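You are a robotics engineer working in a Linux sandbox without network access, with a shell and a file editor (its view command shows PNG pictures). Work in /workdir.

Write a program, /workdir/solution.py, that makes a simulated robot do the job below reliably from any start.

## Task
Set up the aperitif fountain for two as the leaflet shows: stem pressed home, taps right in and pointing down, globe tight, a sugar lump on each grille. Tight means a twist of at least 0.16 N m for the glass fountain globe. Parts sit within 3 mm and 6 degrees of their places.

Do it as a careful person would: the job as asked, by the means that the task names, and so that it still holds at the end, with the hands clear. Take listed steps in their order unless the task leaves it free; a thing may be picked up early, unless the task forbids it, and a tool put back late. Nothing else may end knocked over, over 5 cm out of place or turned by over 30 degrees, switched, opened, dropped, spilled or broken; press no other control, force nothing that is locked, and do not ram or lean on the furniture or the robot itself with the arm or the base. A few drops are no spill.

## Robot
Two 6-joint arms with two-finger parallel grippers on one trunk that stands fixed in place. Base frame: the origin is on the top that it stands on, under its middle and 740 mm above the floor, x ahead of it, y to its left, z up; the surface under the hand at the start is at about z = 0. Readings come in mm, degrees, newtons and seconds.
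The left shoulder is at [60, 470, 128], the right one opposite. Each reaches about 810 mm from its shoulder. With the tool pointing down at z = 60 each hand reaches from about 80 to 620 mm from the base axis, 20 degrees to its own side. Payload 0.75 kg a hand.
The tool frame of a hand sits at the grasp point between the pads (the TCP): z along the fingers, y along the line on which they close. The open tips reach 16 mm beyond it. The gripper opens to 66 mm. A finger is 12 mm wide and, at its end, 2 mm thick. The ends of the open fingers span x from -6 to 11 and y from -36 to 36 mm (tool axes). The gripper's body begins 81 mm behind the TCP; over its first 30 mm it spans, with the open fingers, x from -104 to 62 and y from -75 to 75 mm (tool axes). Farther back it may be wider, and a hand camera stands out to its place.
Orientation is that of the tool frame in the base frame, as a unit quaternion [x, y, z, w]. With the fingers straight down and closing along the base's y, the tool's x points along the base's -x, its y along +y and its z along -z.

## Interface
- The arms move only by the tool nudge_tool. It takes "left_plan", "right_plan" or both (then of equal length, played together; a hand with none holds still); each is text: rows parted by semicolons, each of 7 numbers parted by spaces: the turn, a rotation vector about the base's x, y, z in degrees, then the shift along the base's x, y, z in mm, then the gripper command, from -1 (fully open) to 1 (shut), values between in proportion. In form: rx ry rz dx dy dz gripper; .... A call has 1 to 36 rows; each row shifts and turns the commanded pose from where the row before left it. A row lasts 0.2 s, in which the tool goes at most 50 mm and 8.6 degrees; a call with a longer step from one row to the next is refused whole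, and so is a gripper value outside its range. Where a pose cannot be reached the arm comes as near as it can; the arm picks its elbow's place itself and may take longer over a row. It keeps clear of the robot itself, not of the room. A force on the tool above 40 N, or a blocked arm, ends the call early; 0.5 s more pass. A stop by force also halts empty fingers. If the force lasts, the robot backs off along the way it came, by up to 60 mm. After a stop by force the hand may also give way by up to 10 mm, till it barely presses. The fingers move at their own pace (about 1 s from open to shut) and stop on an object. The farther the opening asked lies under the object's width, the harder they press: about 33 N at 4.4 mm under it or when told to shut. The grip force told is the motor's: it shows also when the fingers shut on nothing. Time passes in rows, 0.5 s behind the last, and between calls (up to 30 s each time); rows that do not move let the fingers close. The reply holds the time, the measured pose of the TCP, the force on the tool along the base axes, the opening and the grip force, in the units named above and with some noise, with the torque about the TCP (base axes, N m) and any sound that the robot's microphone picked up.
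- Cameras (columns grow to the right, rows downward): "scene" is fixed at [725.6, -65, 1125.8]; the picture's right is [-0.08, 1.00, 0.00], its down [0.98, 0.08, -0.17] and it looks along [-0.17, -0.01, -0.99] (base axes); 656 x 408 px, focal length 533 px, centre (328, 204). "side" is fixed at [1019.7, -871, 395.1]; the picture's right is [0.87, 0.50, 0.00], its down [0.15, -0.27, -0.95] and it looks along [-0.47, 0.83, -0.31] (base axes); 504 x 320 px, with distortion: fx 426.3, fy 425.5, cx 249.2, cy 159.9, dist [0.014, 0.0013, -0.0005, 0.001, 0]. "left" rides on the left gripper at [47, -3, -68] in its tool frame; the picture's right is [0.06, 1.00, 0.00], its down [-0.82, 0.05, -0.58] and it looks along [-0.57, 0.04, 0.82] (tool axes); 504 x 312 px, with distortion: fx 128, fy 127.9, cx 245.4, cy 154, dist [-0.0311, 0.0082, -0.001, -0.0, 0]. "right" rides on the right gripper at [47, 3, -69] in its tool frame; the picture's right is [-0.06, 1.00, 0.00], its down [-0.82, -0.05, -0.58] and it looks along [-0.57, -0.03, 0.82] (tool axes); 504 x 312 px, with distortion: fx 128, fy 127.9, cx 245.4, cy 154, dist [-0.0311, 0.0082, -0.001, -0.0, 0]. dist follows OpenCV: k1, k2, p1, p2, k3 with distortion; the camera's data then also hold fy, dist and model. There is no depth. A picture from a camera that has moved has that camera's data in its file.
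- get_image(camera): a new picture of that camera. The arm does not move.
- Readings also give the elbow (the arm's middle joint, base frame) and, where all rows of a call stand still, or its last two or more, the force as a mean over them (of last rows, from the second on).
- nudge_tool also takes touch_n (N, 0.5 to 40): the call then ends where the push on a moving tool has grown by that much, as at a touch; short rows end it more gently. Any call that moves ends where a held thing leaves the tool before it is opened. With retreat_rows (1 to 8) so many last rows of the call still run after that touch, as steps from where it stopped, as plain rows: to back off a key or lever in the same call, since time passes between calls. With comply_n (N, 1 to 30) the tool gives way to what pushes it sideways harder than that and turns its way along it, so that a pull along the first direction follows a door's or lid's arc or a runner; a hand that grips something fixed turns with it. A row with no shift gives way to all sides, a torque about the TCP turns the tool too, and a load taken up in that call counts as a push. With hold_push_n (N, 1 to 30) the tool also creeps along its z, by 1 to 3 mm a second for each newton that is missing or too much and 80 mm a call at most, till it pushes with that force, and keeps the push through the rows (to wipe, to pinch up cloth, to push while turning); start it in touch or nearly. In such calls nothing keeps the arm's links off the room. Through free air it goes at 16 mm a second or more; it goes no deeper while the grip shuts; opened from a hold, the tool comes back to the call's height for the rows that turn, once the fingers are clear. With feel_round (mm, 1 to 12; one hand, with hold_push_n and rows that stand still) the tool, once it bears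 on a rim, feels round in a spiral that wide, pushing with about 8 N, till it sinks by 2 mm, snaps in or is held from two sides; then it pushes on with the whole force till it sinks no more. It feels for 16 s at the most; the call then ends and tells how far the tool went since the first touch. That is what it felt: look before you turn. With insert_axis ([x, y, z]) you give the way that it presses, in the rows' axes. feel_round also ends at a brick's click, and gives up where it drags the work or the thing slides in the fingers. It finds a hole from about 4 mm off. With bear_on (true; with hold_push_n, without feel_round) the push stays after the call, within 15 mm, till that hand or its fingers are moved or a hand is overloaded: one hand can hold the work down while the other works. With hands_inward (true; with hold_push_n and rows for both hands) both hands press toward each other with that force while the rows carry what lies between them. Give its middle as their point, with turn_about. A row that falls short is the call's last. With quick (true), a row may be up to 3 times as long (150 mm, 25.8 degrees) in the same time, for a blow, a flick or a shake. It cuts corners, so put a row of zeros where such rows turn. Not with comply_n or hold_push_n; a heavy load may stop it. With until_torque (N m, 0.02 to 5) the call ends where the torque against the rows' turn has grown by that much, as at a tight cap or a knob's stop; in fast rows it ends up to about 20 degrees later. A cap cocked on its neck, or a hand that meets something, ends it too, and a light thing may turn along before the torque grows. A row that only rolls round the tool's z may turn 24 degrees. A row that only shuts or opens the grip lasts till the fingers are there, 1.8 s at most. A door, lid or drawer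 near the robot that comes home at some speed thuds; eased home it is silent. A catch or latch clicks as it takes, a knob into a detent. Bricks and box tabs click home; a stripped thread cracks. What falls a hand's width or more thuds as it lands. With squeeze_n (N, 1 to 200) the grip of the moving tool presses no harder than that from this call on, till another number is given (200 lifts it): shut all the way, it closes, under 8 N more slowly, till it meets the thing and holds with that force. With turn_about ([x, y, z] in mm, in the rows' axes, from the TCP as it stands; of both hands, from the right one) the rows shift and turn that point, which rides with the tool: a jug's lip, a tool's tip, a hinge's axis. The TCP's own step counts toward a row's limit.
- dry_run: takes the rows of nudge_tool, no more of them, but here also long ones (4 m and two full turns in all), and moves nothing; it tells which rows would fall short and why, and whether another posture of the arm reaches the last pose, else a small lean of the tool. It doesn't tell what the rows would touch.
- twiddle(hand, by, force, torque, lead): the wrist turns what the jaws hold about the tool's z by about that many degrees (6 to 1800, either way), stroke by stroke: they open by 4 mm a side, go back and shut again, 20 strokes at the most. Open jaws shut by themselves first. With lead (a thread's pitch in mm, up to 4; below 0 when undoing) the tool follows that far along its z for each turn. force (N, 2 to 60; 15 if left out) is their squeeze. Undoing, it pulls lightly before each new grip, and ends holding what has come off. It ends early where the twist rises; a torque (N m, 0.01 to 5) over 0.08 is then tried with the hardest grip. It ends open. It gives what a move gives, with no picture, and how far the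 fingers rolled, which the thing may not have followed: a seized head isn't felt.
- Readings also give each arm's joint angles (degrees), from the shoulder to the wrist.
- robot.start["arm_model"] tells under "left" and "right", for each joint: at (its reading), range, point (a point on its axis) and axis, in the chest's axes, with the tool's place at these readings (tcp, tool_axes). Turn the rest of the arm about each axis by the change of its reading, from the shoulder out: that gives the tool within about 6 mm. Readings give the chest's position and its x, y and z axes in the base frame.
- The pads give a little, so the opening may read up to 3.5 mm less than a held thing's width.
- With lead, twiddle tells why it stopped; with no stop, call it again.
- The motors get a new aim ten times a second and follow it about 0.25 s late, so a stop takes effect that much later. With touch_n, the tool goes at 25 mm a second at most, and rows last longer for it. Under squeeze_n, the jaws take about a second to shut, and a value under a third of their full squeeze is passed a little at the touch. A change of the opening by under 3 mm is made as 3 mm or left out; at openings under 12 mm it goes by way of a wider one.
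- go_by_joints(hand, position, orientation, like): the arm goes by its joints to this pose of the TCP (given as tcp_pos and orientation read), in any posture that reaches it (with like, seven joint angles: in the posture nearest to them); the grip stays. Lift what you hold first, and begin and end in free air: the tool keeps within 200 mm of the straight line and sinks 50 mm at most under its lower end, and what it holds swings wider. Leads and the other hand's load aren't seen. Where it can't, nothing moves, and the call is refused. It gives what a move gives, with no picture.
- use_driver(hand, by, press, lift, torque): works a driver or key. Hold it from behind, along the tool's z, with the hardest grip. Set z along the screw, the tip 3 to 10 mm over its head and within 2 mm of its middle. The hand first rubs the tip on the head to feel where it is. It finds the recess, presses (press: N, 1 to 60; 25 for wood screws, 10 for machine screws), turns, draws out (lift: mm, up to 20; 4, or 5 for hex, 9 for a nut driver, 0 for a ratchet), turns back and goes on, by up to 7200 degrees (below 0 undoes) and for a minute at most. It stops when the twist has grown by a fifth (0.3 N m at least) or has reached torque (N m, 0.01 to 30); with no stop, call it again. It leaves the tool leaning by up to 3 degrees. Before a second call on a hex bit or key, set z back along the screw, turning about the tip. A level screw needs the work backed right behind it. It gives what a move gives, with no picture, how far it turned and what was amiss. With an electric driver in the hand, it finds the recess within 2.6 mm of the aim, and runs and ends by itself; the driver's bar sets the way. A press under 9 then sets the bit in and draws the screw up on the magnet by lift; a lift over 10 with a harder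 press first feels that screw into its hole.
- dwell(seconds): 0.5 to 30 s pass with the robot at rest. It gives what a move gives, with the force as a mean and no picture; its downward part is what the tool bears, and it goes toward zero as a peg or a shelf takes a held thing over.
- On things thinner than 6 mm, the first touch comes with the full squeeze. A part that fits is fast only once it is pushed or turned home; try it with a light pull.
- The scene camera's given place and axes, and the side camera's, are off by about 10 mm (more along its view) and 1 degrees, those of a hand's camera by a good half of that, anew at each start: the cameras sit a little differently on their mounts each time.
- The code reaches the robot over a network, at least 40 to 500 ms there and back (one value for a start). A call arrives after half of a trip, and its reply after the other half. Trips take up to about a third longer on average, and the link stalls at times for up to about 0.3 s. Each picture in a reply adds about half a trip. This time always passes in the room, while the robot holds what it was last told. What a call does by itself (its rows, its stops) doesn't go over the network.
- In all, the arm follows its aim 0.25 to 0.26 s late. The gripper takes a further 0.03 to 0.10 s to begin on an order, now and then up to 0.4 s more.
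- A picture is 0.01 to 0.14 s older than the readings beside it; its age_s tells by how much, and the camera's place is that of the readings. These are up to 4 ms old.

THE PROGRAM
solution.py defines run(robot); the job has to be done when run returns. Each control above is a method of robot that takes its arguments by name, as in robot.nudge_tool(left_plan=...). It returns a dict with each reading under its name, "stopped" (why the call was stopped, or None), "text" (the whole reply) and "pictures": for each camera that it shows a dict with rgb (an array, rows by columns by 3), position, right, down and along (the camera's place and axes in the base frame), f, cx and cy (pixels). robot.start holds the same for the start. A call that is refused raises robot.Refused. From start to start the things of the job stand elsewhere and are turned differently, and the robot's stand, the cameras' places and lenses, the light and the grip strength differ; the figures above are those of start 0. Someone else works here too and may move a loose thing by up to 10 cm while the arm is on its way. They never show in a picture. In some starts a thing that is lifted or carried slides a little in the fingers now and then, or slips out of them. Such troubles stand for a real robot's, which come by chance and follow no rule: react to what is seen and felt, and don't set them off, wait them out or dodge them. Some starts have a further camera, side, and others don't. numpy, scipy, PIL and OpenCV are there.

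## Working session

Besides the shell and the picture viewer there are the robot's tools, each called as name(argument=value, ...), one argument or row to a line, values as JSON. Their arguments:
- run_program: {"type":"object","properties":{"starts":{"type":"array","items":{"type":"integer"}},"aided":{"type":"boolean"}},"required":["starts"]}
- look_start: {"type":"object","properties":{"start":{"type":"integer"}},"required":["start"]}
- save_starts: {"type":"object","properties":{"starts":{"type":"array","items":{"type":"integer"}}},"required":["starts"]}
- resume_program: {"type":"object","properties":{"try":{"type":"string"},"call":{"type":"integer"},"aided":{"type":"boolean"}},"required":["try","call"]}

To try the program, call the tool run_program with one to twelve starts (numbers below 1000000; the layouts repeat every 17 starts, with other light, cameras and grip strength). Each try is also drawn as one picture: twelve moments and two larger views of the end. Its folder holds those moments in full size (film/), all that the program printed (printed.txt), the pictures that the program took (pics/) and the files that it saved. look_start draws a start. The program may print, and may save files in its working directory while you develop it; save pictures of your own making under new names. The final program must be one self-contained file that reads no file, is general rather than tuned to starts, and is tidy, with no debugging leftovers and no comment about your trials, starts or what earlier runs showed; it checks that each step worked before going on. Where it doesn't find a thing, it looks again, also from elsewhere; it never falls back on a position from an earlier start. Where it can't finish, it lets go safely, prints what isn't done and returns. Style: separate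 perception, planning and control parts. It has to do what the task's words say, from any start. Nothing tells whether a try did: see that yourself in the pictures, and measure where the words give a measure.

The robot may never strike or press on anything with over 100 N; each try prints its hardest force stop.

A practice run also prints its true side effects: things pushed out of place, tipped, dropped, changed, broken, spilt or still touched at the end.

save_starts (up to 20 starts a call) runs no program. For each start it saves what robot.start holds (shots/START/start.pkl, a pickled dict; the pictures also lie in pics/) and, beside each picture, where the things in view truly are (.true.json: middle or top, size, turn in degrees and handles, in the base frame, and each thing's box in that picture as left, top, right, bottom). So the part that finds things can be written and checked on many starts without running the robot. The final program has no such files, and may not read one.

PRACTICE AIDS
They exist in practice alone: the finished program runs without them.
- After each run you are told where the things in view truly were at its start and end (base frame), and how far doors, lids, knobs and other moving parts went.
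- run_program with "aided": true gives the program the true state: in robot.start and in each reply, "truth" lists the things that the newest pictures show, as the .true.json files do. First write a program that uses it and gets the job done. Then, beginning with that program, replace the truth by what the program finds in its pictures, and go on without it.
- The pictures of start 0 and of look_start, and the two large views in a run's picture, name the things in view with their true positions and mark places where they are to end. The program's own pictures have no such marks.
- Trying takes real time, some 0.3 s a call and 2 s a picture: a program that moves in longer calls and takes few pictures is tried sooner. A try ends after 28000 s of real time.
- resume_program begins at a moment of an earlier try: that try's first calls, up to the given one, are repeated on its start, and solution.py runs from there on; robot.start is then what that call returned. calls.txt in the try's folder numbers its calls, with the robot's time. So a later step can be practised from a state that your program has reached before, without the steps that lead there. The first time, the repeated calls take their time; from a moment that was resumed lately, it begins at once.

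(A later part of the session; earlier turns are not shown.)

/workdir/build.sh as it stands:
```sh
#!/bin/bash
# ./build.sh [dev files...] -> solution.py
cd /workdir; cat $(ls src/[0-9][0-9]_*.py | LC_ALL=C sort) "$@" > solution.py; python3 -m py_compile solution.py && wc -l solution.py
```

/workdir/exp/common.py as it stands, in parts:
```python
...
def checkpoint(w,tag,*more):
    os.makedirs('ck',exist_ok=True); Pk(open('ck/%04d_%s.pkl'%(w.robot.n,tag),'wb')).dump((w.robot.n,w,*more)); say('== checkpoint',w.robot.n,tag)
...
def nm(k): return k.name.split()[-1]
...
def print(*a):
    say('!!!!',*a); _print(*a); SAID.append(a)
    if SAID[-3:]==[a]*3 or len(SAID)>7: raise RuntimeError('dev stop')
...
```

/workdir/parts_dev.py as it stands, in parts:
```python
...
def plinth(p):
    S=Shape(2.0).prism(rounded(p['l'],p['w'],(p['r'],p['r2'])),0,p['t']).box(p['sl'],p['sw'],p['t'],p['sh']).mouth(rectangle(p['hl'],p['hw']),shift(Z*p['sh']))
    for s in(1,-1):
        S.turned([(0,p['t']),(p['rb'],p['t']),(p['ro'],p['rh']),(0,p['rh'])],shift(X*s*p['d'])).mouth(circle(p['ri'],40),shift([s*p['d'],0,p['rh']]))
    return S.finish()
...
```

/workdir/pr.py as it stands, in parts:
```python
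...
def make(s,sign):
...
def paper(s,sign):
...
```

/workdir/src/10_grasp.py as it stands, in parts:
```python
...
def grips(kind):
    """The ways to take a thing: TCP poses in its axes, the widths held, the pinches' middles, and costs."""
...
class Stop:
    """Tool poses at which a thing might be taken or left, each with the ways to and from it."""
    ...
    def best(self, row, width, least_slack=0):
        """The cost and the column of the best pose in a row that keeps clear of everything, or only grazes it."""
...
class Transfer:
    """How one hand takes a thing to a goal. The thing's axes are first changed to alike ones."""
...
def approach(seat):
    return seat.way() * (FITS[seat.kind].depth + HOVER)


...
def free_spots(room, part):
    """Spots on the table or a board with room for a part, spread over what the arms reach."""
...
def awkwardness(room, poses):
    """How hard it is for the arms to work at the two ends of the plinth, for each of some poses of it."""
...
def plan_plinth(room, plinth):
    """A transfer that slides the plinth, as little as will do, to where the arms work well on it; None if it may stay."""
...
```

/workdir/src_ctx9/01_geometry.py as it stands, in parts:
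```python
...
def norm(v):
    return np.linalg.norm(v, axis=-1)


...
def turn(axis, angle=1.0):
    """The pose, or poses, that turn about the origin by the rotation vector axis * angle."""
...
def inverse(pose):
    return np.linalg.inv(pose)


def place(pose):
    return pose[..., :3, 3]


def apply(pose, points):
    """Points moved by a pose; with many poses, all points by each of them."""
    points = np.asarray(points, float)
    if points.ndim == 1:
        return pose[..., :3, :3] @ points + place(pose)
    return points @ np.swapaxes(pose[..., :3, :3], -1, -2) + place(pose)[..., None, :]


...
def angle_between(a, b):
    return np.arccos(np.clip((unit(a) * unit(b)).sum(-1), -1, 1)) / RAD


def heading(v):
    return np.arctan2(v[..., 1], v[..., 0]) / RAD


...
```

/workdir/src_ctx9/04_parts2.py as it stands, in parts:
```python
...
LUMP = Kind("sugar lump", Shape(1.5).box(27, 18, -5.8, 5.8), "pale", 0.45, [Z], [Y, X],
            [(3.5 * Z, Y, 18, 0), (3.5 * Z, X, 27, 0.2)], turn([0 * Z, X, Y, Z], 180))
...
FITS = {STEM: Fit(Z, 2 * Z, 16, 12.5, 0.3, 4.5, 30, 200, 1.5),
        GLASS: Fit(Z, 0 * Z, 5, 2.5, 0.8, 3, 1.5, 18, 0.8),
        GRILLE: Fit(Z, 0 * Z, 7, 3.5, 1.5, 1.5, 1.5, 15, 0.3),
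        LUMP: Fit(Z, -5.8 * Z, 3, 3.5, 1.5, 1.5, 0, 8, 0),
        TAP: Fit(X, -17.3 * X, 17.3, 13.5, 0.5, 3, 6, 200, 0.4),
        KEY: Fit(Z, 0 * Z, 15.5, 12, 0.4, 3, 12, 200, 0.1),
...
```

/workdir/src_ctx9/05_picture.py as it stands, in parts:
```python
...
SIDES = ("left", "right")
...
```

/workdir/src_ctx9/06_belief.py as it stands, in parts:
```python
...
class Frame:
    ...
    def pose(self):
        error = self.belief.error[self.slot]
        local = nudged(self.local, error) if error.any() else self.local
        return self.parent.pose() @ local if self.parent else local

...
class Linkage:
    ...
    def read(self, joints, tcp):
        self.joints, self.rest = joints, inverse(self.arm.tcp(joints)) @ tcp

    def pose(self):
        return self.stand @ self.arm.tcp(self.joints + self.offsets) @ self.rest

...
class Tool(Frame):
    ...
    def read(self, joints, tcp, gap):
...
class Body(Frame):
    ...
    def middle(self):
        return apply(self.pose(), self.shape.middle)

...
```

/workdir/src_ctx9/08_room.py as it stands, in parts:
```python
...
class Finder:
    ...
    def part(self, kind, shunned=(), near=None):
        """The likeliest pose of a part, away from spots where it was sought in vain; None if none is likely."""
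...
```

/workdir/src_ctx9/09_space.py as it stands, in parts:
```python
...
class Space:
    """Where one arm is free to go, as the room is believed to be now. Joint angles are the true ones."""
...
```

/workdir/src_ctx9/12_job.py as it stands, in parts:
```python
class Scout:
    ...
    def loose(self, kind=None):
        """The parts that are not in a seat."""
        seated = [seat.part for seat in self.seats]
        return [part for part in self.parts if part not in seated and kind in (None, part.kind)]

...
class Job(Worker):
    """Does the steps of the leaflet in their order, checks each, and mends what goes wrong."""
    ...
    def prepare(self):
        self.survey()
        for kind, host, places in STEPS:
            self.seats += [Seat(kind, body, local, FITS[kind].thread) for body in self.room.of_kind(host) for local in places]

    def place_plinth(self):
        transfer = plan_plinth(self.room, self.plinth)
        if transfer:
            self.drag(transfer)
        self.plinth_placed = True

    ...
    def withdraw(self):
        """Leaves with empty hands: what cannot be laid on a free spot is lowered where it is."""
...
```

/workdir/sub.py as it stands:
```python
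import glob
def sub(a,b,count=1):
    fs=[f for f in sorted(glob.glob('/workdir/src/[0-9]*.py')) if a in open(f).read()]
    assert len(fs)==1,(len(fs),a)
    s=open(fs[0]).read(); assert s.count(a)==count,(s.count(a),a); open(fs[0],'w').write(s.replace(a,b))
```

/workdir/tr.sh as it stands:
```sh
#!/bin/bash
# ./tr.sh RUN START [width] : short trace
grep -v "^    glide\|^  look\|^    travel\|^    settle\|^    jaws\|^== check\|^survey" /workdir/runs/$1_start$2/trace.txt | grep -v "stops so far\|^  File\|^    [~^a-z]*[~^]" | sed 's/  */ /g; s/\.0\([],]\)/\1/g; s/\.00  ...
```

```bash
cd /workdir && export OMP_NUM_THREADS=1 && kill -- -$(cat /tmp/bash_jobs.1000/0d63ec41d96a/pid); cat > pr3.py <<'E'
exec(open('/workdir/pr.py').read().split("if __name__")[0])
def why(room,part,seat):
    K=part.kind
    print('WHY',nm(K),part.middle(),'up',part.pose()[2,:3],'Z',part.pose()[:3,2],'X',part.pose()[:3,0],'seat',place(seat.pose()))
    for side in SIDES:
        space=Space(room,side,[part],alone=True)
        poses,widths,middles,costs=grips(K)
        take=Stop(space,part.pose()@K.alike@poses[:,None],45*Z,True)
        ends=(seat.pose()[None][:,None]@K.alike).reshape(-1,4,4)
        leave=Stop(space,ends@poses[:,None],approach(seat),False,apply(seat.pose(),FITS[K].tip))
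        t=np.array([take.best(r,widths[r],-3.5)[0] if np.isfinite(take.costs[r].min()) else np.inf for r in range(len(poses))])
        l=np.array([leave.best(r,widths[r])[0] if np.isfinite(leave.costs[r].min()) else np.inf for r in range(len(poses))])
        print(side,len(poses),'take reach',np.isfinite(take.costs.min(1)).sum(),'ok',np.isfinite(t).sum(),t.min().round(1),'leave reach',np.isfinite(leave.costs.min(1)).sum(),'ok',np.isfinite(l).sum(),l.min().round(1),'both',(t+l).min())
        def desc(r): 
            P=poses[r]; return 'w%.0f z%s x%s d%.0f'%(widths[r],P[:3,2].round(2),P[:3,0].round(1),apply(inverse(P),middles[r])[2])
        for r in np.argsort(t)[:4]:
            if np.isfinite(t[r]): print('   take',t[r].round(1),desc(r))
        for r in np.argsort(l)[:4]:
            if np.isfinite(l[r]): print('   leave',l[r].round(1),desc(r))
    print(free_spots(room,part).round(0).tolist())
    return Transfer(np.inf)
plan_detour=why
for s in eval(sys.argv[1]): paper(s,1)
E
timeout 500 python3 pr3.py "[1,10,11]" | cut -c1-230
```

```text
WHY lump [633. 357.  14.] up [0. 0. 1.] Z [0. 0. 1.] X [-0.68 -0.73  0.  ] seat [540.48 -89.53 110.  ]
left 432 take reach 408 ok 44 0.5 leave reach 0 ok 0 inf both inf
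   take 0.5 w27 z[-0.   -0.17 -0.98] x[ 0.   1.  -0.2] d11
   take 0.5 w27 z[ 0.    0.17 -0.98] x[-0.  -1.  -0.2] d11
   take 0.6 w27 z[ 0.   -0.17 -0.98] x[-0.  -1.   0.2] d11
   take 0.6 w27 z[ 0.    0.17 -0.98] x[0.  1.  0.2] d11
right 432 take reach 0 ok 0 inf leave reach 322 ok 6 0.9 both inf
   leave 0.9 w27 z[ 0.    0.77 -0.64] x[-0.  -0.6 -0.8] d11
   leave 0.9 w27 z[-0.   -0.77 -0.64] x[ 0.   0.6 -0.8] d11
   leave 0.9 w27 z[-0.   -0.64 -0.77] x[-0.  -0.8  0.6] d11
   leave 0.9 w27 z[ 0.    0.64 -0.77] x[0.  0.8 0.6] d11
[[468.0, 333.0, 8.0], [324.0, -333.0, 0.0], [351.0, 72.0, 0.0], [360.0, -180.0, 0.0], [324.0, 36.0, 0.0], [396.0, 54.0, 0.0], [486.0, 171.0, 8.0], [594.0, -270.0, 8.0], [324.0, 261.0, 0.0], [324.0, -279.0, 0.0]]
1 1 pl(471,-81,173)* ste:l0.1 gla:r0.0 gla:l0.1 gri:l0.8 gri:r0.8 lum:r1.3 lum:Ninf tap:l1.6 tap:r2.7 key:r0.4 key:l1.3 glo:r0.0 sweep 48/120 8s
WHY lump [ 602. -390.   14.] up [0. 0. 1.] Z [0. 0. 1.] X [ 0.31 -0.95  0.  ] seat [569.1  -81.16 110.  ]
left 432 take reach 0 ok 0 inf leave reach 10 ok 0 inf both inf
right 432 take reach 316 ok 58 0.4 leave reach 36 ok 2 2.4 both inf
   take 0.4 w18 z[ 0. -0. -1.] x[-1.  0. -0.] d11
   take 0.4 w18 z[-0.  0. -1.] x[ 1. -0. -0.] d11
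   take 0.4 w27 z[-0. -0. -1.] x[ 0.  1. -0.] d11
   take 0.4 w27 z[ 0.  0. -1.] x[-0. -1. -0.] d11
   leave 2.4 w27 z[ 0.    0.77 -0.64] x[-0.  -0.6 -0.8] d11
   leave 2.4 w27 z[-0.   -0.77 -0.64] x[ 0.   0.6 -0.8] d11
[[450.0, 360.0, 8.0], [441.0, -396.0, 8.0], [360.0, 99.0, 0.0], [369.0, -108.0, 0.0], [333.0, 36.0, 0.0], [342.0, -27.0, 0.0], [531.0, 207.0, 8.0], [495.0, -225.0, 8.0], [306.0, 252.0, 0.0], [315.0, -342.0, 0.0]]
WHY tap [ 549.   -196.     17.66] up [0. 1. 0.] Z [-0.93 -0.36  0.  ] X [ 0.36 -0.93  0.  ] seat [539.54 -43.34 164.3 ]
left 2531 take reach 0 ok 0 inf leave reach 123 ok 0 inf both inf
right 2531 take reach 642 ok 28 0.4 leave reach 325 ok 137 0.0 both inf
   take 0.4 w11 z[-0.17 -0.98  0.  ] x[-1.   0.2  0. ] d11
   take 0.4 w11 z[ 0. -1.  0.] x[-1.  0.  0.] d11
   take 0.4 w11 z[-0.34 -0.94  0.  ] x[-0.9  0.3 -0. ] d11
   take 0.5 w11 z[ 0. -1.  0.] x[1. 0. 0.] d11
   leave 0.0 w20 z[-0.7   0.7  -0.17] x[ 0.1 -0.1 -1. ] d11
   leave 0.0 w11 z[-0.5   0.61 -0.61] x[-0.9 -0.4  0.4] d7
   leave 0.0 w11 z[-0.5   0.61 -0.61] x[ 0.9  0.4 -0.4] d7
   leave 0.0 w11 z[-0.34  0.66 -0.66] x[ 0.9  0.2 -0.2] d7
[[450.0, 369.0, 8.0], [297.0, -378.0, 0.0], [342.0, 90.0, 0.0], [369.0, -81.0, 0.0], [351.0, -27.0, 0.0], [342.0, 18.0, 0.0], [495.0, 216.0, 8.0], [495.0, -234.0, 8.0], [288.0, 252.0, 0.0], [297.0, -423.0, 0.0]]
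10 1 pl(526,-26,-52)* ste:l1.8 gla:r0.0 gla:l0.0 gri:r0.6 gri:l3.9 lum:l1.8 lum:Ninf tap:l0.0 tap:Ninf key:r0.7 key:l1.3 glo:r0.0 sweep 54/78 8s
WHY glass [704.   232.    26.43] up [ 0.    1.   -0.03] Z [ 1.    0.02 -0.03] X [-0.02  1.    0.  ] seat [560.03  60.14  19.5 ]
left 136 take reach 4 ok 0 inf leave reach 96 ok 60 0.0 both inf
   leave 0.0 w52 z[-0.77  0.   -0.64] x[-0.6  0.   0.8] d3
   leave 0.0 w52 z[-0.87  0.   -0.5 ] x[-0.5  0.   0.9] d3
   leave 0.0 w52 z[ 0.77 -0.   -0.64] x[ 0.6 -0.   0.8] d3
   leave 0.0 w52 z[ 0.87 -0.   -0.5 ] x[ 0.5 -0.   0.9] d3
right 136 take reach 0 ok 0 inf leave reach 72 ok 0 inf both inf
[[423.0, 414.0, 8.0], [306.0, -414.0, 0.0], [369.0, 117.0, 0.0], [351.0, -108.0, 0.0], [342.0, 72.0, 0.0], [414.0, 126.0, 0.0], [468.0, 144.0, 0.0], [495.0, -225.0, 8.0], [270.0, 387.0, 0.0], [306.0, -459.0, 0.0]]
WHY tap [506.   268.    18.47] up [0.26 0.   0.97] Z [0.11 0.24 0.97] X [-0.39 -0.88  0.26] seat [520.24  33.3  164.3 ]
left 2531 take reach 880 ok 409 0.0 leave reach 371 ok 120 0.0 both inf
   take 0.0 w20 z[-0. -0. -1.] x[ 0.9  0.5 -0. ] d11
   take 0.0 w20 z[ 0.17  0.04 -0.98] x[-1.  -0.3 -0.2] d7
   take 0.0 w20 z[-0.3  -0.17 -0.94] x[ 0.8  0.5 -0.3] d11
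   take 0.0 w20 z[-0.15 -0.09 -0.98] x[ 0.9  0.5 -0.2] d11
   leave 0.0 w11 z[ 0.   -0.71 -0.71] x[-1. -0.  0.] d11
   leave 0.0 w11 z[ 0.   -0.71 -0.71] x[1. 0. 0.] d7
   leave 0.0 w11 z[ 0.   -0.71 -0.71] x[1. 0. 0.] d11
   leave 0.0 w11 z[ 0.   -0.71 -0.71] x[-1. -0.  0.] d7
right 2531 take reach 0 ok 0 inf leave reach 269 ok 1 2.3 both inf
   leave 2.3 w11 z[ 0.64  0.74 -0.2 ] x[-0.8  0.6 -0.2] d11
[[423.0, 414.0, 8.0], [315.0, -405.0, 0.0], [369.0, 117.0, 0.0], [351.0, -108.0, 0.0], [342.0, 72.0, 0.0], [333.0, -54.0, 0.0], [414.0, 126.0, 0.0], [495.0, -225.0, 8.0], [270.0, 387.0, 0.0], [279.0, -432.0, 0.0]]
11 1 pl(502,21,-146)* ste:l0.5 gla:r0.0 gla:Ninf gri:r0.6 gri:l0.7 lum:r1.7 lum:l3.0 tap:r0.1 tap:Ninf key:l0.8 key:r1.2 glo:r0.0 sweep 78/72 9s
```

```bash
cd /workdir && ls runs/027_start3/film runs/027_start3/*.png && python3 -c "
import cv2
im=cv2.imread('runs/027_start3/film.png'); print(im.shape); h=im.shape[0]; cv2.imwrite('v/a.jpg',im[int(h*0.55):])"
```

```text
runs/027_start3/film.png

runs/027_start3/film:
00_0s.png
01_54s.png
02_97s.png
03_129s.png
04_188s.png
05_267s.png
06_376s.png
07_521s.png
08_723s.png
09_854s.png
10_1002s.png
11_1096s.png
(1000, 1280, 3)
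```

View /workdir/v/a.jpg

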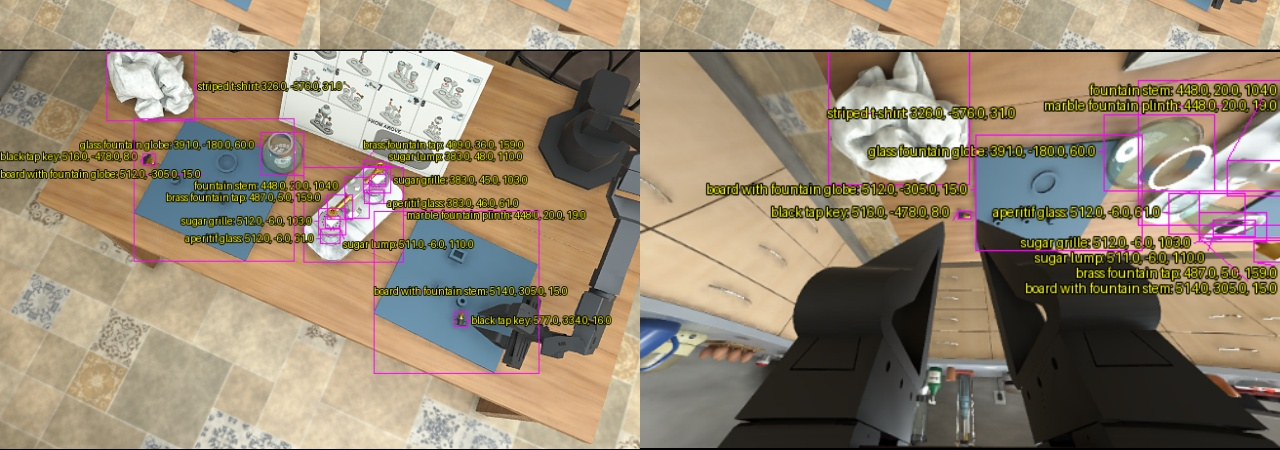

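```bash
cd /workdir && export OMP_NUM_THREADS=1 && python3 - <<'E'
from sub import sub
sub("range(-60, 21, 20), range(-60, 61, 15), [0], [0], [0], range(-60, 61, 12))","range(-120, 21, 20), range(-80, 81, 20), [0], [0], [0], range(-90, 91, 15))")
sub("for share in (1, 0.66, 0.33))])","for share in np.linspace(1, 0, 7)[:-1])])")
sub("turn(Y, [214, 225, 236])","turn(Y, [200, 212, 226])")
sub("+ 1.5 * far + norm(steps) / 120)[:40]:","+ FARCOST * far + norm(steps) / 120)[:40]:")
E
cat > pr4.py <<'E'
exec(open('/workdir/pr.py').read().split("if __name__")[0])
FARCOST=0
for s in eval(sys.argv[1]):
    w=make(s,1); t=time.time(); P=w.plinth.pose(); tr=plan_plinth(w.room,w.plinth); G=tr.goal if tr else P
    print(s,place(P)[:2].round(),round(heading(P[:3,0])),'->',place(G)[:2].round(),round(heading(G[:3,0])),'awk',awkwardness(w.room,np.array([P,G])).round(1),tr and (tr.side,round(tr.cost,1)),'%.0fs'%(time.time()-t),flush=True)
E
timeout 560 python3 pr4.py "range(0,17,2)" > v/pr1.txt 2>&1 & timeout 560 python3 pr4.py "range(1,17,2)" > v/pr2.txt 2>&1; wait; sort -n v/pr1.txt v/pr2.txt
```

```text
0 [503. -35.] 3 -> [463. -35.] -42 awk [6. 0.] ('right', np.float64(0.2)) 4s
1 [471. -81.] -163 -> [451. -61.] 152 awk [4.7 0. ] ('right', np.float64(0.1)) 3s
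2 [533. -24.] -144 -> [493.  -4.] -99 awk [4.1 0. ] ('left', np.float64(0.2)) 8s
3 [447.  36.] -12 -> [427.  36.] 18 awk [2.8 0.1] ('left', np.float64(0.1)) 3s
4 [491.  -7.] 20 -> [471.  13.] 50 awk [2.9 0.1] ('left', np.float64(0.1)) 4s
5 [534.  84.] 16 -> [414. 104.] 31 awk [7.3 0.4] ('left', np.float64(2.6)) 7s
6 [546.  57.] 6 -> [466.  77.] 36 awk [6.  0.2] ('left', np.float64(0.5)) 4s
7 [489.  93.] 166 -> [409.  93.] 106 awk [6.  0.2] ('right', np.float64(0.3)) 5s
8 [538.  87.] 1 -> [458.  67.] 31 awk [6.  0.1] ('left', np.float64(0.3)) 4s
9 [479. -17.] -10 -> [439.  23.] 35 awk [4.6 0. ] ('right', np.float64(0.4)) 3s
10 [546. -11.] -28 -> [486. -31.] -58 awk [4.4 0. ] ('left', np.float64(0.5)) 5s
11 [502.   6.] -158 -> [482.  26.] -128 awk [3.7 0.1] ('right', np.float64(0.2)) 5s
12 [499. -32.] -175 -> [459. -32.] 140 awk [4.9 0. ] ('right', np.float64(0.2)) 5s
13 [510. -16.] -20 -> [450. -16.] -50 awk [5.8 0. ] ('right', np.float64(0.1)) 4s
14 [545.   4.] -135 -> [505.  24.] -105 awk [4.1 0.1] ('right', np.float64(0.3)) 6s
15 [472. -13.] 94 -> [472. -13.] 94 awk [0. 0.] None 4s
16 [534. -16.] -170 -> [494. -16.] 115 awk [6.  0.1] ('right', np.float64(1.6)) 4s
```

```bash
cd /workdir && export OMP_NUM_THREADS=1 && python3 - <<'E'
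from sub import sub
sub("+ FARCOST * far + norm(steps) / 120)[:40]:","+ norm(steps) / 120)[:40]:")
sub("""    far = (norm(steps[:, :2]) > 43) | (np.abs(steps[:, 5]) > 24)
""","")
sub("""        for _ in range(7):
            before, rest = plinth.pose()""","""        for _ in range(12):
            before, rest = plinth.pose()""")
E
cat > exp/p2.py <<'E'
def main(w):
    w.prepare(); w.place_plinth(); w.withdraw()
E
./build.sh exp/common.py exp/p2.py
```

```text
2723 solution.py
```

run_program(
  starts=[16,7,5,2],
  aided=true,
)

```text
start 16: the program ran to its end; ended at 108 s after 42 calls; force stops 0; side effects: none; picture: runs/028_start16/film.png
truly, at the start (base frame, mm): marble fountain plinth middle [534.0, -16.0, 19.0], turned -170.0 degrees; aperitif glass middle [640.0, -202.0, 49.0], turned -115.0 degrees; sugar grille middle [606.0, -333.0, 16.0], turned 98.0 degrees; sugar lump middle [640.0, -447.0, 12.0], turned -10.0 degrees; brass fountain tap middle [548.0, -245.0, 18.0], turned -21.0 degrees; black tap key middle [568.0, -484.0, 8.0], turned -158.0 degrees; aperitif glass middle [607.0, 469.0, 45.0], turned -115.0 degrees; sugar grille middle [655.0, 271.0, 16.0], turned 4.0 degrees; sugar lump middle [657.0, 377.0, 14.0], turned -64.0 degrees; brass fountain tap middle [523.0, 307.0, 18.0], turned 146.0 degrees; black tap key middle [470.0, 429.0, 23.0], turned -130.0 degrees; fountain stem middle [469.0, 161.0, 19.0], turned -117.0 degrees; glass fountain globe middle [437.0, -238.0, 60.0], turned 102.0 degrees; aperitif fountain leaflet middle [176.0, 93.0, 133.0], turned 92.0 degrees; striped t-shirt middle [326.0, -576.0, 31.0], its own corners (two of the hem, then the upper outer ends) [[292.0, -548.0, 2.0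], [350.0, -559.0, 1.0], [412.0, -544.0, 1.0], [278.0, -613.0, 1.0]], the middle of its top edge [391.0, -595.0, 19.0], 20% lying open; board with fountain stem middle [528.0, 301.0, 15.0], turned 91.0 degrees
truly, at the end (base frame, mm): marble fountain plinth middle [494.0, -13.0, 19.0], turned 116.0 degrees; aperitif glass middle [640.0, -202.0, 49.0], turned -115.0 degrees; sugar grille middle [606.0, -333.0, 16.0], turned 98.0 degrees; sugar lump middle [640.0, -447.0, 12.0], turned -10.0 degrees; brass fountain tap middle [548.0, -245.0, 18.0], turned -21.0 degrees; black tap key middle [568.0, -484.0, 8.0], turned -158.0 degrees; aperitif glass middle [607.0, 469.0, 45.0], turned -115.0 degrees; sugar grille middle [655.0, 271.0, 16.0], turned 4.0 degrees; sugar lump middle [657.0, 377.0, 14.0], turned -64.0 degrees; brass fountain tap middle [523.0, 307.0, 18.0], turned 146.0 degrees; black tap key middle [470.0, 429.0, 23.0], turned -130.0 degrees; fountain stem middle [469.0, 161.0, 19.0], turned -117.0 degrees; glass fountain globe middle [437.0, -238.0, 60.0], turned 102.0 degrees; striped t-shirt middle [326.0, -576.0, 31.0], its own corners (two of the hem, then the upper outer ends) [[292.0, -548.0, 2.0], [350.0, -559.0, 1.0], [412.0, -544.0, 1.0], [278.0, -613.0, 1.0]], the middle of its top edge [391.0, -595.0, 19.0], 20% lying open; board with fountain globe middle [505.0, -308.0, 15.0], turned 87.0 degrees; board with fountain stem middle [528.0, 301.0, 15.0], turned 91.0 degrees

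start 7: the program ran to its end; ended at 72 s after 29 calls; force stops 0; side effects: none; picture: runs/028_start7/film.png
truly, at the start (base frame, mm): marble fountain plinth middle [489.0, 93.0, 19.0], turned 166.0 degrees; aperitif glass middle [632.0, -49.0, 45.0], turned 103.0 degrees; sugar grille middle [582.0, -254.0, 16.0], turned -72.0 degrees; sugar lump middle [569.0, -330.0, 14.0], turned 57.0 degrees; brass fountain tap middle [495.0, -188.0, 18.0], turned 58.0 degrees; black tap key middle [488.0, -64.0, 23.0], turned 143.0 degrees; aperitif glass middle [539.0, 284.0, 49.0], turned -87.0 degrees; sugar grille middle [644.0, 374.0, 14.0], turned 132.0 degrees; sugar lump middle [623.0, 510.0, 14.0], turned 14.0 degrees; brass fountain tap middle [514.0, 450.0, 18.0], turned -174.0 degrees; black tap key middle [520.0, 350.0, 23.0], turned -20.0 degrees; fountain stem middle [437.0, 326.0, 23.0], turned 75.0 degrees; glass fountain globe middle [280.0, -157.0, 47.0], turned -109.0 degrees; aperitif fountain leaflet middle [192.0, 162.0, 133.0], turned 80.0 degrees; board with fountain globe middle [506.0, -204.0, 15.0], turned 86.0 degrees; board with fountain stem middle [504.0, 410.0, 15.0], turned 86.0 degrees
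truly, at the end (base frame, mm): marble fountain plinth middle [402.0, 71.0, 19.0], turned -145.0 degrees; aperitif glass middle [632.0, -49.0, 45.0], turned 103.0 degrees; sugar grille middle [582.0, -254.0, 16.0], turned -72.0 degrees; sugar lump middle [569.0, -330.0, 14.0], turned 57.0 degrees; brass fountain tap middle [495.0, -188.0, 18.0], turned 58.0 degrees; black tap key middle [488.0, -64.0, 23.0], turned 143.0 degrees; aperitif glass middle [539.0, 284.0, 49.0], turned -87.0 degrees; sugar grille middle [644.0, 374.0, 14.0], turned 132.0 degrees; sugar lump middle [623.0, 510.0, 14.0], turned 14.0 degrees; brass fountain tap middle [514.0, 450.0, 18.0], turned -174.0 degrees; black tap key middle [520.0, 350.0, 23.0], turned -20.0 degrees; fountain stem middle [437.0, 326.0, 23.0], turned 75.0 degrees; glass fountain globe middle [280.0, -157.0, 47.0], turned -109.0 degrees; striped t-shirt middle [326.0, -476.0, 31.0], its own corners (two of the hem, then the upper outer ends) [[292.0, -448.0, 2.0], [350.0, -459.0, 1.0], [412.0, -444.0, 1.0], [278.0, -513.0, 1.0]], the middle of its top edge [391.0, -495.0, 19.0], 20% lying open; board with fountain stem middle [504.0, 410.0, 15.0], turned 86.0 degrees; aperitif fountain leaflet middle [192.0, 162.0, 133.0], turned 80.0 degrees

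start 5: the program ran to its end; ended at 28 s after 9 calls; force stops 0; side effects: none; picture: runs/028_start5/film.png
truly, at the start (base frame, mm): marble fountain plinth middle [534.0, 84.0, 19.0], turned 16.0 degrees; aperitif glass middle [356.0, -52.0, 45.0], turned 99.0 degrees; sugar grille middle [643.0, -242.0, 16.0], turned 15.0 degrees; sugar lump middle [596.0, -333.0, 14.0], turned -88.0 degrees; brass fountain tap middle [486.0, -288.0, 18.0], turned -45.0 degrees; black tap key middle [483.0, -144.0, 23.0], turned -129.0 degrees; aperitif glass middle [610.0, 265.0, 49.0], turned -18.0 degrees; sugar grille middle [655.0, 358.0, 14.0], turned -77.0 degrees; sugar lump middle [586.0, 424.0, 14.0], turned -42.0 degrees; brass fountain tap middle [518.0, 377.0, 18.0], turned -112.0 degrees; black tap key middle [396.0, 252.0, 15.0], turned -7.0 degrees; fountain stem middle [374.0, 320.0, 19.0], turned -123.0 degrees; glass fountain globe middle [278.0, -172.0, 44.0], turned 52.0 degrees; aperitif fountain leaflet middle [178.0, 139.0, 133.0], turned 89.0 degrees; striped t-shirt middle [326.0, -476.0, 31.0], its own corners (two of the hem, then the upper outer ends) [[292.0, -448.0, 2.0], [350.0, -459.0, 1.0], [412.0, -444.0, 1.0], [278.0, -513.0, 1.0]], the middle of its top edge [391.0, -495.0, 19.0], 20% lying open; board with fountain stem middle [512.0, 405.0, 15.0], turned 90.0 degrees
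truly, at the end (base frame, mm): marble fountain plinth middle [534.0, 84.0, 19.0], turned 16.0 degrees; aperitif glass middle [356.0, -52.0, 45.0], turned 99.0 degrees; sugar grille middle [643.0, -242.0, 16.0], turned 15.0 degrees; sugar lump middle [596.0, -333.0, 14.0], turned -88.0 degrees; brass fountain tap middle [486.0, -288.0, 18.0], turned -45.0 degrees; black tap key middle [483.0, -144.0, 23.0], turned -129.0 degrees; aperitif glass middle [610.0, 265.0, 49.0], turned -18.0 degrees; sugar grille middle [655.0, 358.0, 14.0], turned -77.0 degrees; sugar lump middle [586.0, 424.0, 14.0], turned -42.0 degrees; brass fountain tap middle [518.0, 377.0, 18.0], turned -112.0 degrees; black tap key middle [396.0, 252.0, 15.0], turned -7.0 degrees; fountain stem middle [374.0, 320.0, 19.0], turned -123.0 degrees; glass fountain globe middle [278.0, -172.0, 44.0], turned 52.0 degrees; striped t-shirt middle [326.0, -476.0, 31.0], its own corners (two of the hem, then the upper outer ends) [[292.0, -448.0, 2.0], [350.0, -459.0, 1.0], [412.0, -444.0, 1.0], [278.0, -513.0, 1.0]], the middle of its top edge [391.0, -495.0, 19.0], 20% lying open; board with fountain stem middle [512.0, 405.0, 15.0], turned 90.0 degrees; aperitif fountain leaflet middle [178.0, 139.0, 133.0], turned 89.0 degrees

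start 2: the program ran to its end; ended at 95 s after 36 calls; force stops 0; side effects: none; picture: runs/028_start2/film.png
truly, at the start (base frame, mm): marble fountain plinth middle [533.0, -24.0, 19.0], turned -144.0 degrees; aperitif glass middle [542.0, -211.0, 49.0], turned 144.0 degrees; sugar grille middle [641.0, -307.0, 16.0], turned -99.0 degrees; sugar lump middle [580.0, -426.0, 14.0], turned 151.0 degrees; brass fountain tap middle [557.0, -352.0, 18.0], turned 135.0 degrees; black tap key middle [493.0, -433.0, 23.0], turned -171.0 degrees; aperitif glass middle [605.0, 466.0, 46.0], turned -137.0 degrees; sugar grille middle [605.0, 276.0, 16.0], turned 3.0 degrees; sugar lump middle [607.0, 390.0, 14.0], turned 90.0 degrees; brass fountain tap middle [462.0, 368.0, 18.0], turned -58.0 degrees; black tap key middle [660.0, 359.0, 15.0], turned 16.0 degrees; fountain stem middle [361.0, 328.0, 19.0], turned -93.0 degrees; glass fountain globe middle [412.0, -268.0, 60.0], turned 82.0 degrees; aperitif fountain leaflet middle [167.0, -105.0, 133.0], turned 88.0 degrees; board with fountain globe middle [537.0, -311.0, 15.0], turned 90.0 degrees
truly, at the end (base frame, mm): marble fountain plinth middle [486.0, -7.0, 19.0], turned -98.0 degrees; aperitif glass middle [542.0, -211.0, 49.0], turned 144.0 degrees; sugar grille middle [641.0, -307.0, 16.0], turned -99.0 degrees; sugar lump middle [580.0, -426.0, 14.0], turned 151.0 degrees; brass fountain tap middle [557.0, -352.0, 18.0], turned 135.0 degrees; black tap key middle [493.0, -433.0, 23.0], turned -171.0 degrees; aperitif glass middle [605.0, 466.0, 46.0], turned -137.0 degrees; sugar grille middle [605.0, 276.0, 16.0], turned 3.0 degrees; sugar lump middle [607.0, 390.0,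 14.0], turned 90.0 degrees; brass fountain tap middle [462.0, 368.0, 18.0], turned -58.0 degrees; black tap key middle [660.0, 359.0, 15.0], turned 16.0 degrees; fountain stem middle [361.0, 328.0, 19.0], turned -93.0 degrees; glass fountain globe middle [412.0, -268.0, 60.0], turned 82.0 degrees; striped t-shirt middle [326.0, -576.0, 31.0], its own corners (two of the hem, then the upper outer ends) [[292.0, -548.0, 2.0], [350.0, -559.0, 1.0], [412.0, -544.0, 1.0], [278.0, -613.0, 1.0]], the middle of its top edge [390.0, -595.0, 19.0], 20% lying open; board with fountain stem middle [512.0, 305.0, 15.0], turned 90.0 degrees; board with fountain globe middle [537.0, -311.0, 15.0], turned 90.0 degrees
```

```bash
cd /workdir && export OMP_NUM_THREADS=1 && for s in 16 7 2 5; do ./tr.sh 028 $s; done; cat > exp/p2.py <<'E'
def main(w):
    w.prepare(); checkpoint(w,'next')
E
./build.sh exp/common.py exp/p2.py
timeout 560 python3 pr.py "range(0,17,2)" "[1]" > v/pr1.txt 2>&1 & timeout 560 python3 pr.py "range(1,17,2)" "[1]" > v/pr2.txt 2>&1; wait; sort -n v/pr1.txt v/pr2.txt
```

```text
drag right 2.40 [-40. 0. -75.]
dragged [ 1.07 -3.22 -0.3 ] [494, -13, 19] 116 0 est [498.72 -12.55 19.94] 116.73 0.14
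END ['stem', 'glass', 'glass', 'grille', 'grille', 'lump', 'lump', 'tap', 'tap', 'key', 'key', 'globe'] calls 42 real 108 cpu 26
 slow plan_plinth 5s
drag right 1.05 [-80. -20. 45.]
dragged [ 4. -0.7 -2.96] [402, 71, 19] -145 0 est [396.4 75.58 18.99] -145.67 0.03
END ['stem', 'glass', 'glass', 'grille', 'grille', 'lump', 'lump', 'tap', 'tap', 'key', 'key', 'globe'] calls 29 real 82 cpu 25
 slow plan_plinth 6s
drag left 0.22 [-40. 20. 45.]
dragged [ 4.36 2.68 -1.37] [486, -7, 19] -98 0 est [491.74 0.57 18.71] -97.86 0.07
END ['stem', 'glass', 'glass', 'grille', 'grille', 'lump', 'lump', 'tap', 'tap', 'key', 'key', 'globe'] calls 36 real 98 cpu 26
 slow plan_plinth 6s
END ['stem', 'glass', 'glass', 'grille', 'grille', 'lump', 'lump', 'tap', 'tap', 'key', 'key', 'globe'] calls 9 real 52 cpu 23
2723 solution.py
0 1 pl(463,-35,-42)* stem:DETOUR(6.8>2.9) ste:l1.6 gla:r0.0 gla:l0.0 gri:r0.6 gri:l0.6 lum:r3.2 lum:l5.2 tap:r0.5 tap:l0.5 key:l1.1 key:r2.0 glo:r0.0 sweep 84/108 28s
1 1 pl(451,-61,152)* ste:l0.4 gla:r0.0 gla:l0.1 gri:l0.6 gri:r0.6 lum:l2.0 lum:r4.6 tap:l0.8 tap:r1.8 key:r0.4 key:l1.1 glo:r0.0 sweep 72/120 12s
2 1 pl(493,-4,-99)* ste:l0.3 gla:r0.0 gla:l0.0 gri:l0.0 gri:r0.6 lum:l1.1 lum:r1.5 tap:l0.0 tap:r0.7 key:l0.4 key:r1.3 glo:r0.0 sweep 90/72 14s
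3 1 pl(427,36,18)* ste:l1.5 gla:r0.0 gla:l0.0 gri:r0.3 gri:l0.7 lum:r1.5 lum:l3.1 tap:r0.1 tap:l0.7 key:r1.5 key:l1.8 glo:r0.0 sweep 120/96 11s
4 1 pl(471,13,50)* ste:l0.7 gla:r0.0 gla:l0.0 gri:r0.6 gri:l0.6 lum:r1.6 lum:Ninf tap:r0.0 tap:l0.5 key:r1.2 key:l2.4 glo:r0.1 sweep 90/96 58s
5 1 pl(414,104,31)* ste:l1.7 gla:l0.0 gla:r0.0 gri:r0.6 gri:l4.8 lum:r1.5 lump:DETOUR(inf>3.5) lum:l2.3 tap:r0.1 tap:l0.7 key:l0.6 key:r1.1 glo:r0.0 sweep 120/66 40s
6 1 pl(466,77,36)* ste:l0.2 gla:l0.0 gla:r0.0 gri:l0.6 gri:r0.6 lum:r2.1 lum:l4.3 tap:r0.3 tap:l1.2 key:l0.5 key:r1.6 glo:r0.0 sweep 120/54 8s
7 1 pl(409,93,106)* stem:DETOUR(inf>1.1) ste:l0.1 gla:l0.0 gla:r1.0 gri:r0.6 gri:l1.4 lum:l1.4 lum:r1.7 tap:l0.0 tap:r1.8 key:l0.6 key:r2.1 glo:r0.0 sweep 120/72 37s
8 1 pl(458,67,31)* ste:l0.8 gla:l0.0 gla:r0.0 gri:l0.4 gri:r0.8 lum:l2.4 lum:r2.4 tap:r0.2 tap:l1.2 key:l0.6 key:r1.3 glo:r0.2 sweep 114/66 13s
9 1 pl(439,23,35)* ste:l0.6 gla:l0.0 gla:r0.0 gri:l0.6 gri:r0.6 lum:r1.7 lum:l2.5 tap:r0.0 tap:DETOUR(inf>1.2) tap:l1.2 key:l0.6 key:r0.6 glo:r0.0 sweep 102/84 27s
10 1 pl(486,-31,-58)* ste:l1.7 gla:r0.0 gla:l0.0 gri:r0.6 gri:l1.7 lum:l1.6 lump:DETOUR(inf>4.3) lum:r3.1 tap:l0.0 tap:Ninf key:r0.6 key:l1.2 glo:r0.0 sweep 78/84 150s
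11 1 pl(482,26,-128)* ste:l0.6 gla:r0.0 gla:Ninf gri:l0.6 gri:r0.6 lum:r1.6 lum:Ninf tap:r0.1 tap:l1.3 key:l0.8 key:r1.2 glo:r0.0 sweep 78/78 59s
12 1 pl(459,-32,140)* ste:l2.1 gla:l0.0 gla:r0.0 gri:l0.6 gri:r0.6 lum:l2.2 lump:DETOUR(inf>4.3) lum:r2.7 tap:r1.2 tap:DETOUR(inf>4.7) tap:r2.9 key:r0.6 key:l1.1 glo:r0.0 sweep 84/102 62s
13 1 pl(450,-16,-50)* stem:DETOUR(inf>3.4) ste:l2.5 gla:r0.0 gla:l0.0 gri:r0.6 gri:l3.8 lum:r2.9 lum:Ninf tap:l0.0 tap:r0.2 key:l1.1 key:r2.7 glo:r0.1 sweep 66/102 88s
14 1 pl(505,24,-105)* ste:l1.4 gla:r0.0 gla:l0.0 gri:r0.6 gri:l0.6 lum:r1.5 lum:l1.9 tap:l0.2 tap:r0.3 key:r0.6 key:l1.1 glo:r0.1 sweep 84/66 13s
15 1 pl(472,-13,94) ste:l3.8 gla:l0.0 gla:r0.0 gri:l0.6 gri:r0.6 lum:l1.5 lum:r1.7 tap:l0.1 tap:r0.5 key:r0.6 key:l1.1 glo:r0.0 sweep 96/78 11s
16 1 pl(494,-16,115)* ste:l2.1 gla:l0.0 gla:r0.0 gri:l0.6 gri:r0.6 lum:l1.6 lump:DETOUR(inf>4.6) lum:r2.2 tap:l0.0 tap:r0.7 key:l1.1 key:r2.4 glo:r0.1 sweep 66/102 33s
```

run_program(
  starts=[5],
  aided=true,
)

```text
start 5: the program ran to its end; ended at 8 s after 7 calls; force stops 0; side effects: none; picture: runs/029_start5/film.png
truly, at the start (base frame, mm): marble fountain plinth middle [534.0, 84.0, 19.0], turned 16.0 degrees; aperitif glass middle [356.0, -52.0, 45.0], turned 99.0 degrees; sugar grille middle [643.0, -242.0, 16.0], turned 15.0 degrees; sugar lump middle [596.0, -333.0, 14.0], turned -88.0 degrees; brass fountain tap middle [486.0, -288.0, 18.0], turned -45.0 degrees; black tap key middle [483.0, -144.0, 23.0], turned -129.0 degrees; aperitif glass middle [610.0, 265.0, 49.0], turned -18.0 degrees; sugar grille middle [655.0, 358.0, 14.0], turned -77.0 degrees; sugar lump middle [586.0, 424.0, 14.0], turned -42.0 degrees; brass fountain tap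 middle [518.0, 377.0, 18.0], turned -112.0 degrees; black tap key middle [396.0, 252.0, 15.0], turned -7.0 degrees; fountain stem middle [374.0, 320.0, 19.0], turned -123.0 degrees; glass fountain globe middle [278.0, -172.0, 44.0], turned 52.0 degrees; aperitif fountain leaflet middle [178.0, 139.0, 133.0], turned 89.0 degrees; striped t-shirt middle [326.0, -476.0, 31.0], its own corners (two of the hem, then the upper outer ends) [[292.0, -448.0, 2.0], [350.0, -459.0, 1.0], [412.0, -444.0, 1.0], [278.0, -513.0, 1.0]], the middle of its top edge [391.0, -495.0, 19.0], 20% lying open; board with fountain stem middle [512.0, 405.0, 15.0], turned 90.0 degrees
truly, at the end (base frame, mm): marble fountain plinth middle [534.0, 84.0, 19.0], turned 16.0 degrees; aperitif glass middle [356.0, -52.0, 45.0], turned 99.0 degrees; sugar grille middle [643.0, -242.0, 16.0], turned 15.0 degrees; sugar lump middle [596.0, -333.0, 14.0], turned -88.0 degrees; brass fountain tap middle [486.0, -288.0, 18.0], turned -45.0 degrees; black tap key middle [483.0, -144.0, 23.0], turned -129.0 degrees; aperitif glass middle [610.0, 265.0, 49.0], turned -18.0 degrees; sugar grille middle [655.0, 358.0, 14.0], turned -77.0 degrees; sugar lump middle [586.0, 424.0, 14.0], turned -42.0 degrees; brass fountain tap middle [518.0, 377.0, 18.0], turned -112.0 degrees; black tap key middle [396.0, 252.0, 15.0], turned -7.0 degrees; fountain stem middle [374.0, 320.0, 19.0], turned -123.0 degrees; glass fountain globe middle [278.0, -172.0, 44.0], turned 52.0 degrees; striped t-shirt middle [326.0, -476.0, 31.0], its own corners (two of the hem, then the upper outer ends) [[292.0, -448.0, 2.0], [350.0, -459.0, 1.0], [412.0, -444.0, 1.0], [278.0, -513.0, 1.0]], the middle of its top edge [391.0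, -495.0, 19.0], 20% lying open; board with fountain stem middle [512.0, 405.0, 15.0], turned 90.0 degrees; aperitif fountain leaflet middle [178.0, 139.0, 133.0], turned 89.0 degrees
```

```bash
cd /workdir && export OMP_NUM_THREADS=1 && cat > pr5.py <<'E'
exec(open('/workdir/pr.py').read().split("if __name__")[0])
def table(room,part,seat):
    K=part.kind
    print('WHY',nm(K),part.middle(),'hX %.0f'%heading(part.pose()[:3,0]),'seat',place(seat.pose()),'hX %.0f'%heading(seat.pose()[:3,0]))
    for side in SIDES:
        space=Space(room,side,[part],alone=True)
        poses,widths,middles,costs=grips(K)
        take=Stop(space,part.pose()@K.alike@poses[:,None],45*Z,True)
        ends=(seat.pose()[None][:,None]@K.alike).reshape(-1,4,4)
        leave=Stop(space,ends@poses[:,None],approach(seat),False,apply(seat.pose(),FITS[K].tip))
        for nme,st in (('take',take),('leave',leave)):
          for w in (18,27):
            out=[]
            for r in range(len(poses)):
                P=poses[r]
                if widths[r]==w and abs(apply(inverse(P),middles[r])[2]-11)<1 and P[2,2]<0 and P[:2,2].sum()>-0.01 and P[:2,1].sum()>0:
                    rr=[q for q in range(len(poses)) if widths[q]==w and abs(apply(inverse(poses[q]),middles[q])[2]-11)<1 and abs(poses[q][2,2]-P[2,2])<0.01]
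                    c=min(st.best(q,w,-3.5)[0] if np.isfinite(st.costs[q].min()) else np.inf for q in rr); reach=min(st.costs[q].min() for q in rr)
                    if np.isfinite(reach): out.append((round(angle_between(P[:3,2],-Z)),'%.1f/%.1f'%(reach,c)))
            if out: print('  ',side,nme,w,' '.join('%d:%s'%o for o in sorted(set(out)) if o[0]<75))
ch=Job.choose
def choose(w,seats):
    if seats[0].kind is LUMP:
        for p,s in zip(w.loose(LUMP),seats): table(w.room,p,s)
        raise SystemError
    return ch(w,seats)
Job.choose=choose
for s in eval(sys.argv[1]):
    try: paper(s,1)
    except SystemError: pass
E
timeout 500 python3 pr5.py "[4,11,13]" | cut -c1-230
```

```text
WHY lump [ 642. -359.   14.] hX 40 seat [516.    66.62 110.  ] hX 50
   left leave 27 20:0.2/3.1 30:0.0/2.9 40:0.1/3.0
   right take 18 10:0.3/0.6 20:0.0/0.4 30:0.0/0.5 40:0.1/0.6 50:0.2/0.9 60:0.0/inf 70:0.0/inf
   right take 27 10:0.9/1.2 20:0.2/0.6 30:0.0/0.5 40:0.0/0.6 50:0.0/0.6 60:0.0/inf 70:0.0/inf
   right leave 18 40:1.1/inf 50:0.3/inf
WHY lump [635. 421.  14.] hX -34 seat [426.   -40.62 110.  ] hX 50
   left take 18 0:1.1/1.4 10:0.0/0.4 20:0.0/0.4 30:0.0/0.5 40:0.2/0.6 50:0.3/0.9 60:0.0/3.8 70:0.0/inf
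   left take 27 0:1.0/1.3 10:0.2/0.6 20:0.0/0.4 30:0.0/0.5 40:0.0/0.6 50:0.0/0.9 60:0.0/inf 70:0.0/inf
   left leave 27 20:1.4/4.6 30:0.0/2.9 40:0.0/1.1 50:0.7/1.7 60:1.1/2.9 70:0.8/4.5
   right leave 18 10:0.1/0.6 20:0.0/0.6 30:0.0/0.7 40:0.5/1.2
WHY lump [ 592. -372.   14.] hX -178 seat [438.9  -29.16 110.  ] hX -128
   left leave 27 20:1.2/inf 30:0.0/inf 40:0.0/4.8 50:0.7/1.6 60:1.1/2.8 70:0.8/4.4
   right take 18 0:0.0/0.3 10:0.0/0.4 20:0.0/0.5 30:0.5/1.1 60:1.3/inf 70:1.1/inf
   right take 27 0:0.0/1.0 10:0.0/0.7 20:0.0/0.6 30:0.0/0.9 40:0.0/4.1 50:0.0/inf 60:0.0/inf 70:0.0/inf
   right leave 18 10:0.6/1.1 20:0.0/0.6 30:0.0/0.7 40:0.3/1.1
WHY lump [535. 463.  14.] hX -65 seat [525.1   81.16 110.  ] hX -128
   left take 18 0:0.0/1.7 10:0.0/1.5 20:0.0/1.4 30:0.0/1.1 40:0.0/0.8 50:0.0/0.7 60:0.0/3.8 70:0.0/inf
   left take 27 0:0.0/0.3 10:0.0/0.4 20:0.0/0.4 30:0.3/0.8 40:0.8/1.3 50:0.3/1.0 60:0.0/inf 70:0.1/inf
   left leave 27 20:0.2/3.1 30:0.0/2.9 40:0.1/3.1
   right leave 18 50:0.3/inf
WHY lump [ 579. -456.   13.] hX -102 seat [495.   -69.62 110.  ] hX -50
   left leave 18 40:0.5/inf 50:0.5/inf
   right take 18 0:0.4/inf 10:0.0/inf 20:0.0/inf 30:0.0/inf 40:0.0/4.7 50:0.0/5.0 60:0.0/inf 70:0.0/inf
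   right take 27 0:0.3/1.3 10:0.0/0.9 20:0.0/0.7 30:0.0/0.6 40:0.5/1.2 50:0.8/inf 60:0.9/inf 70:0.9/inf
   right leave 27 10:1.3/4.2 20:0.0/2.9 30:0.0/2.9 40:0.2/3.1
WHY lump [585. 464.  12.] hX -32 seat [405.    37.62 110.  ] hX -50
   left take 18 0:0.0/inf 10:0.0/inf 20:0.1/inf 60:0.3/inf 70:0.2/inf
   left take 27 0:0.0/1.1 10:0.0/1.0 20:0.0/0.9 30:0.0/0.9 40:0.0/1.3 50:0.0/inf 60:0.0/inf 70:0.0/inf
   left leave 18 10:0.0/inf 20:0.0/0.6 30:0.0/0.7 40:0.5/1.3
   right leave 27 20:0.4/3.4 30:0.0/2.9 40:0.0/1.0 50:0.7/1.7 60:1.0/2.6 70:0.6/inf
```

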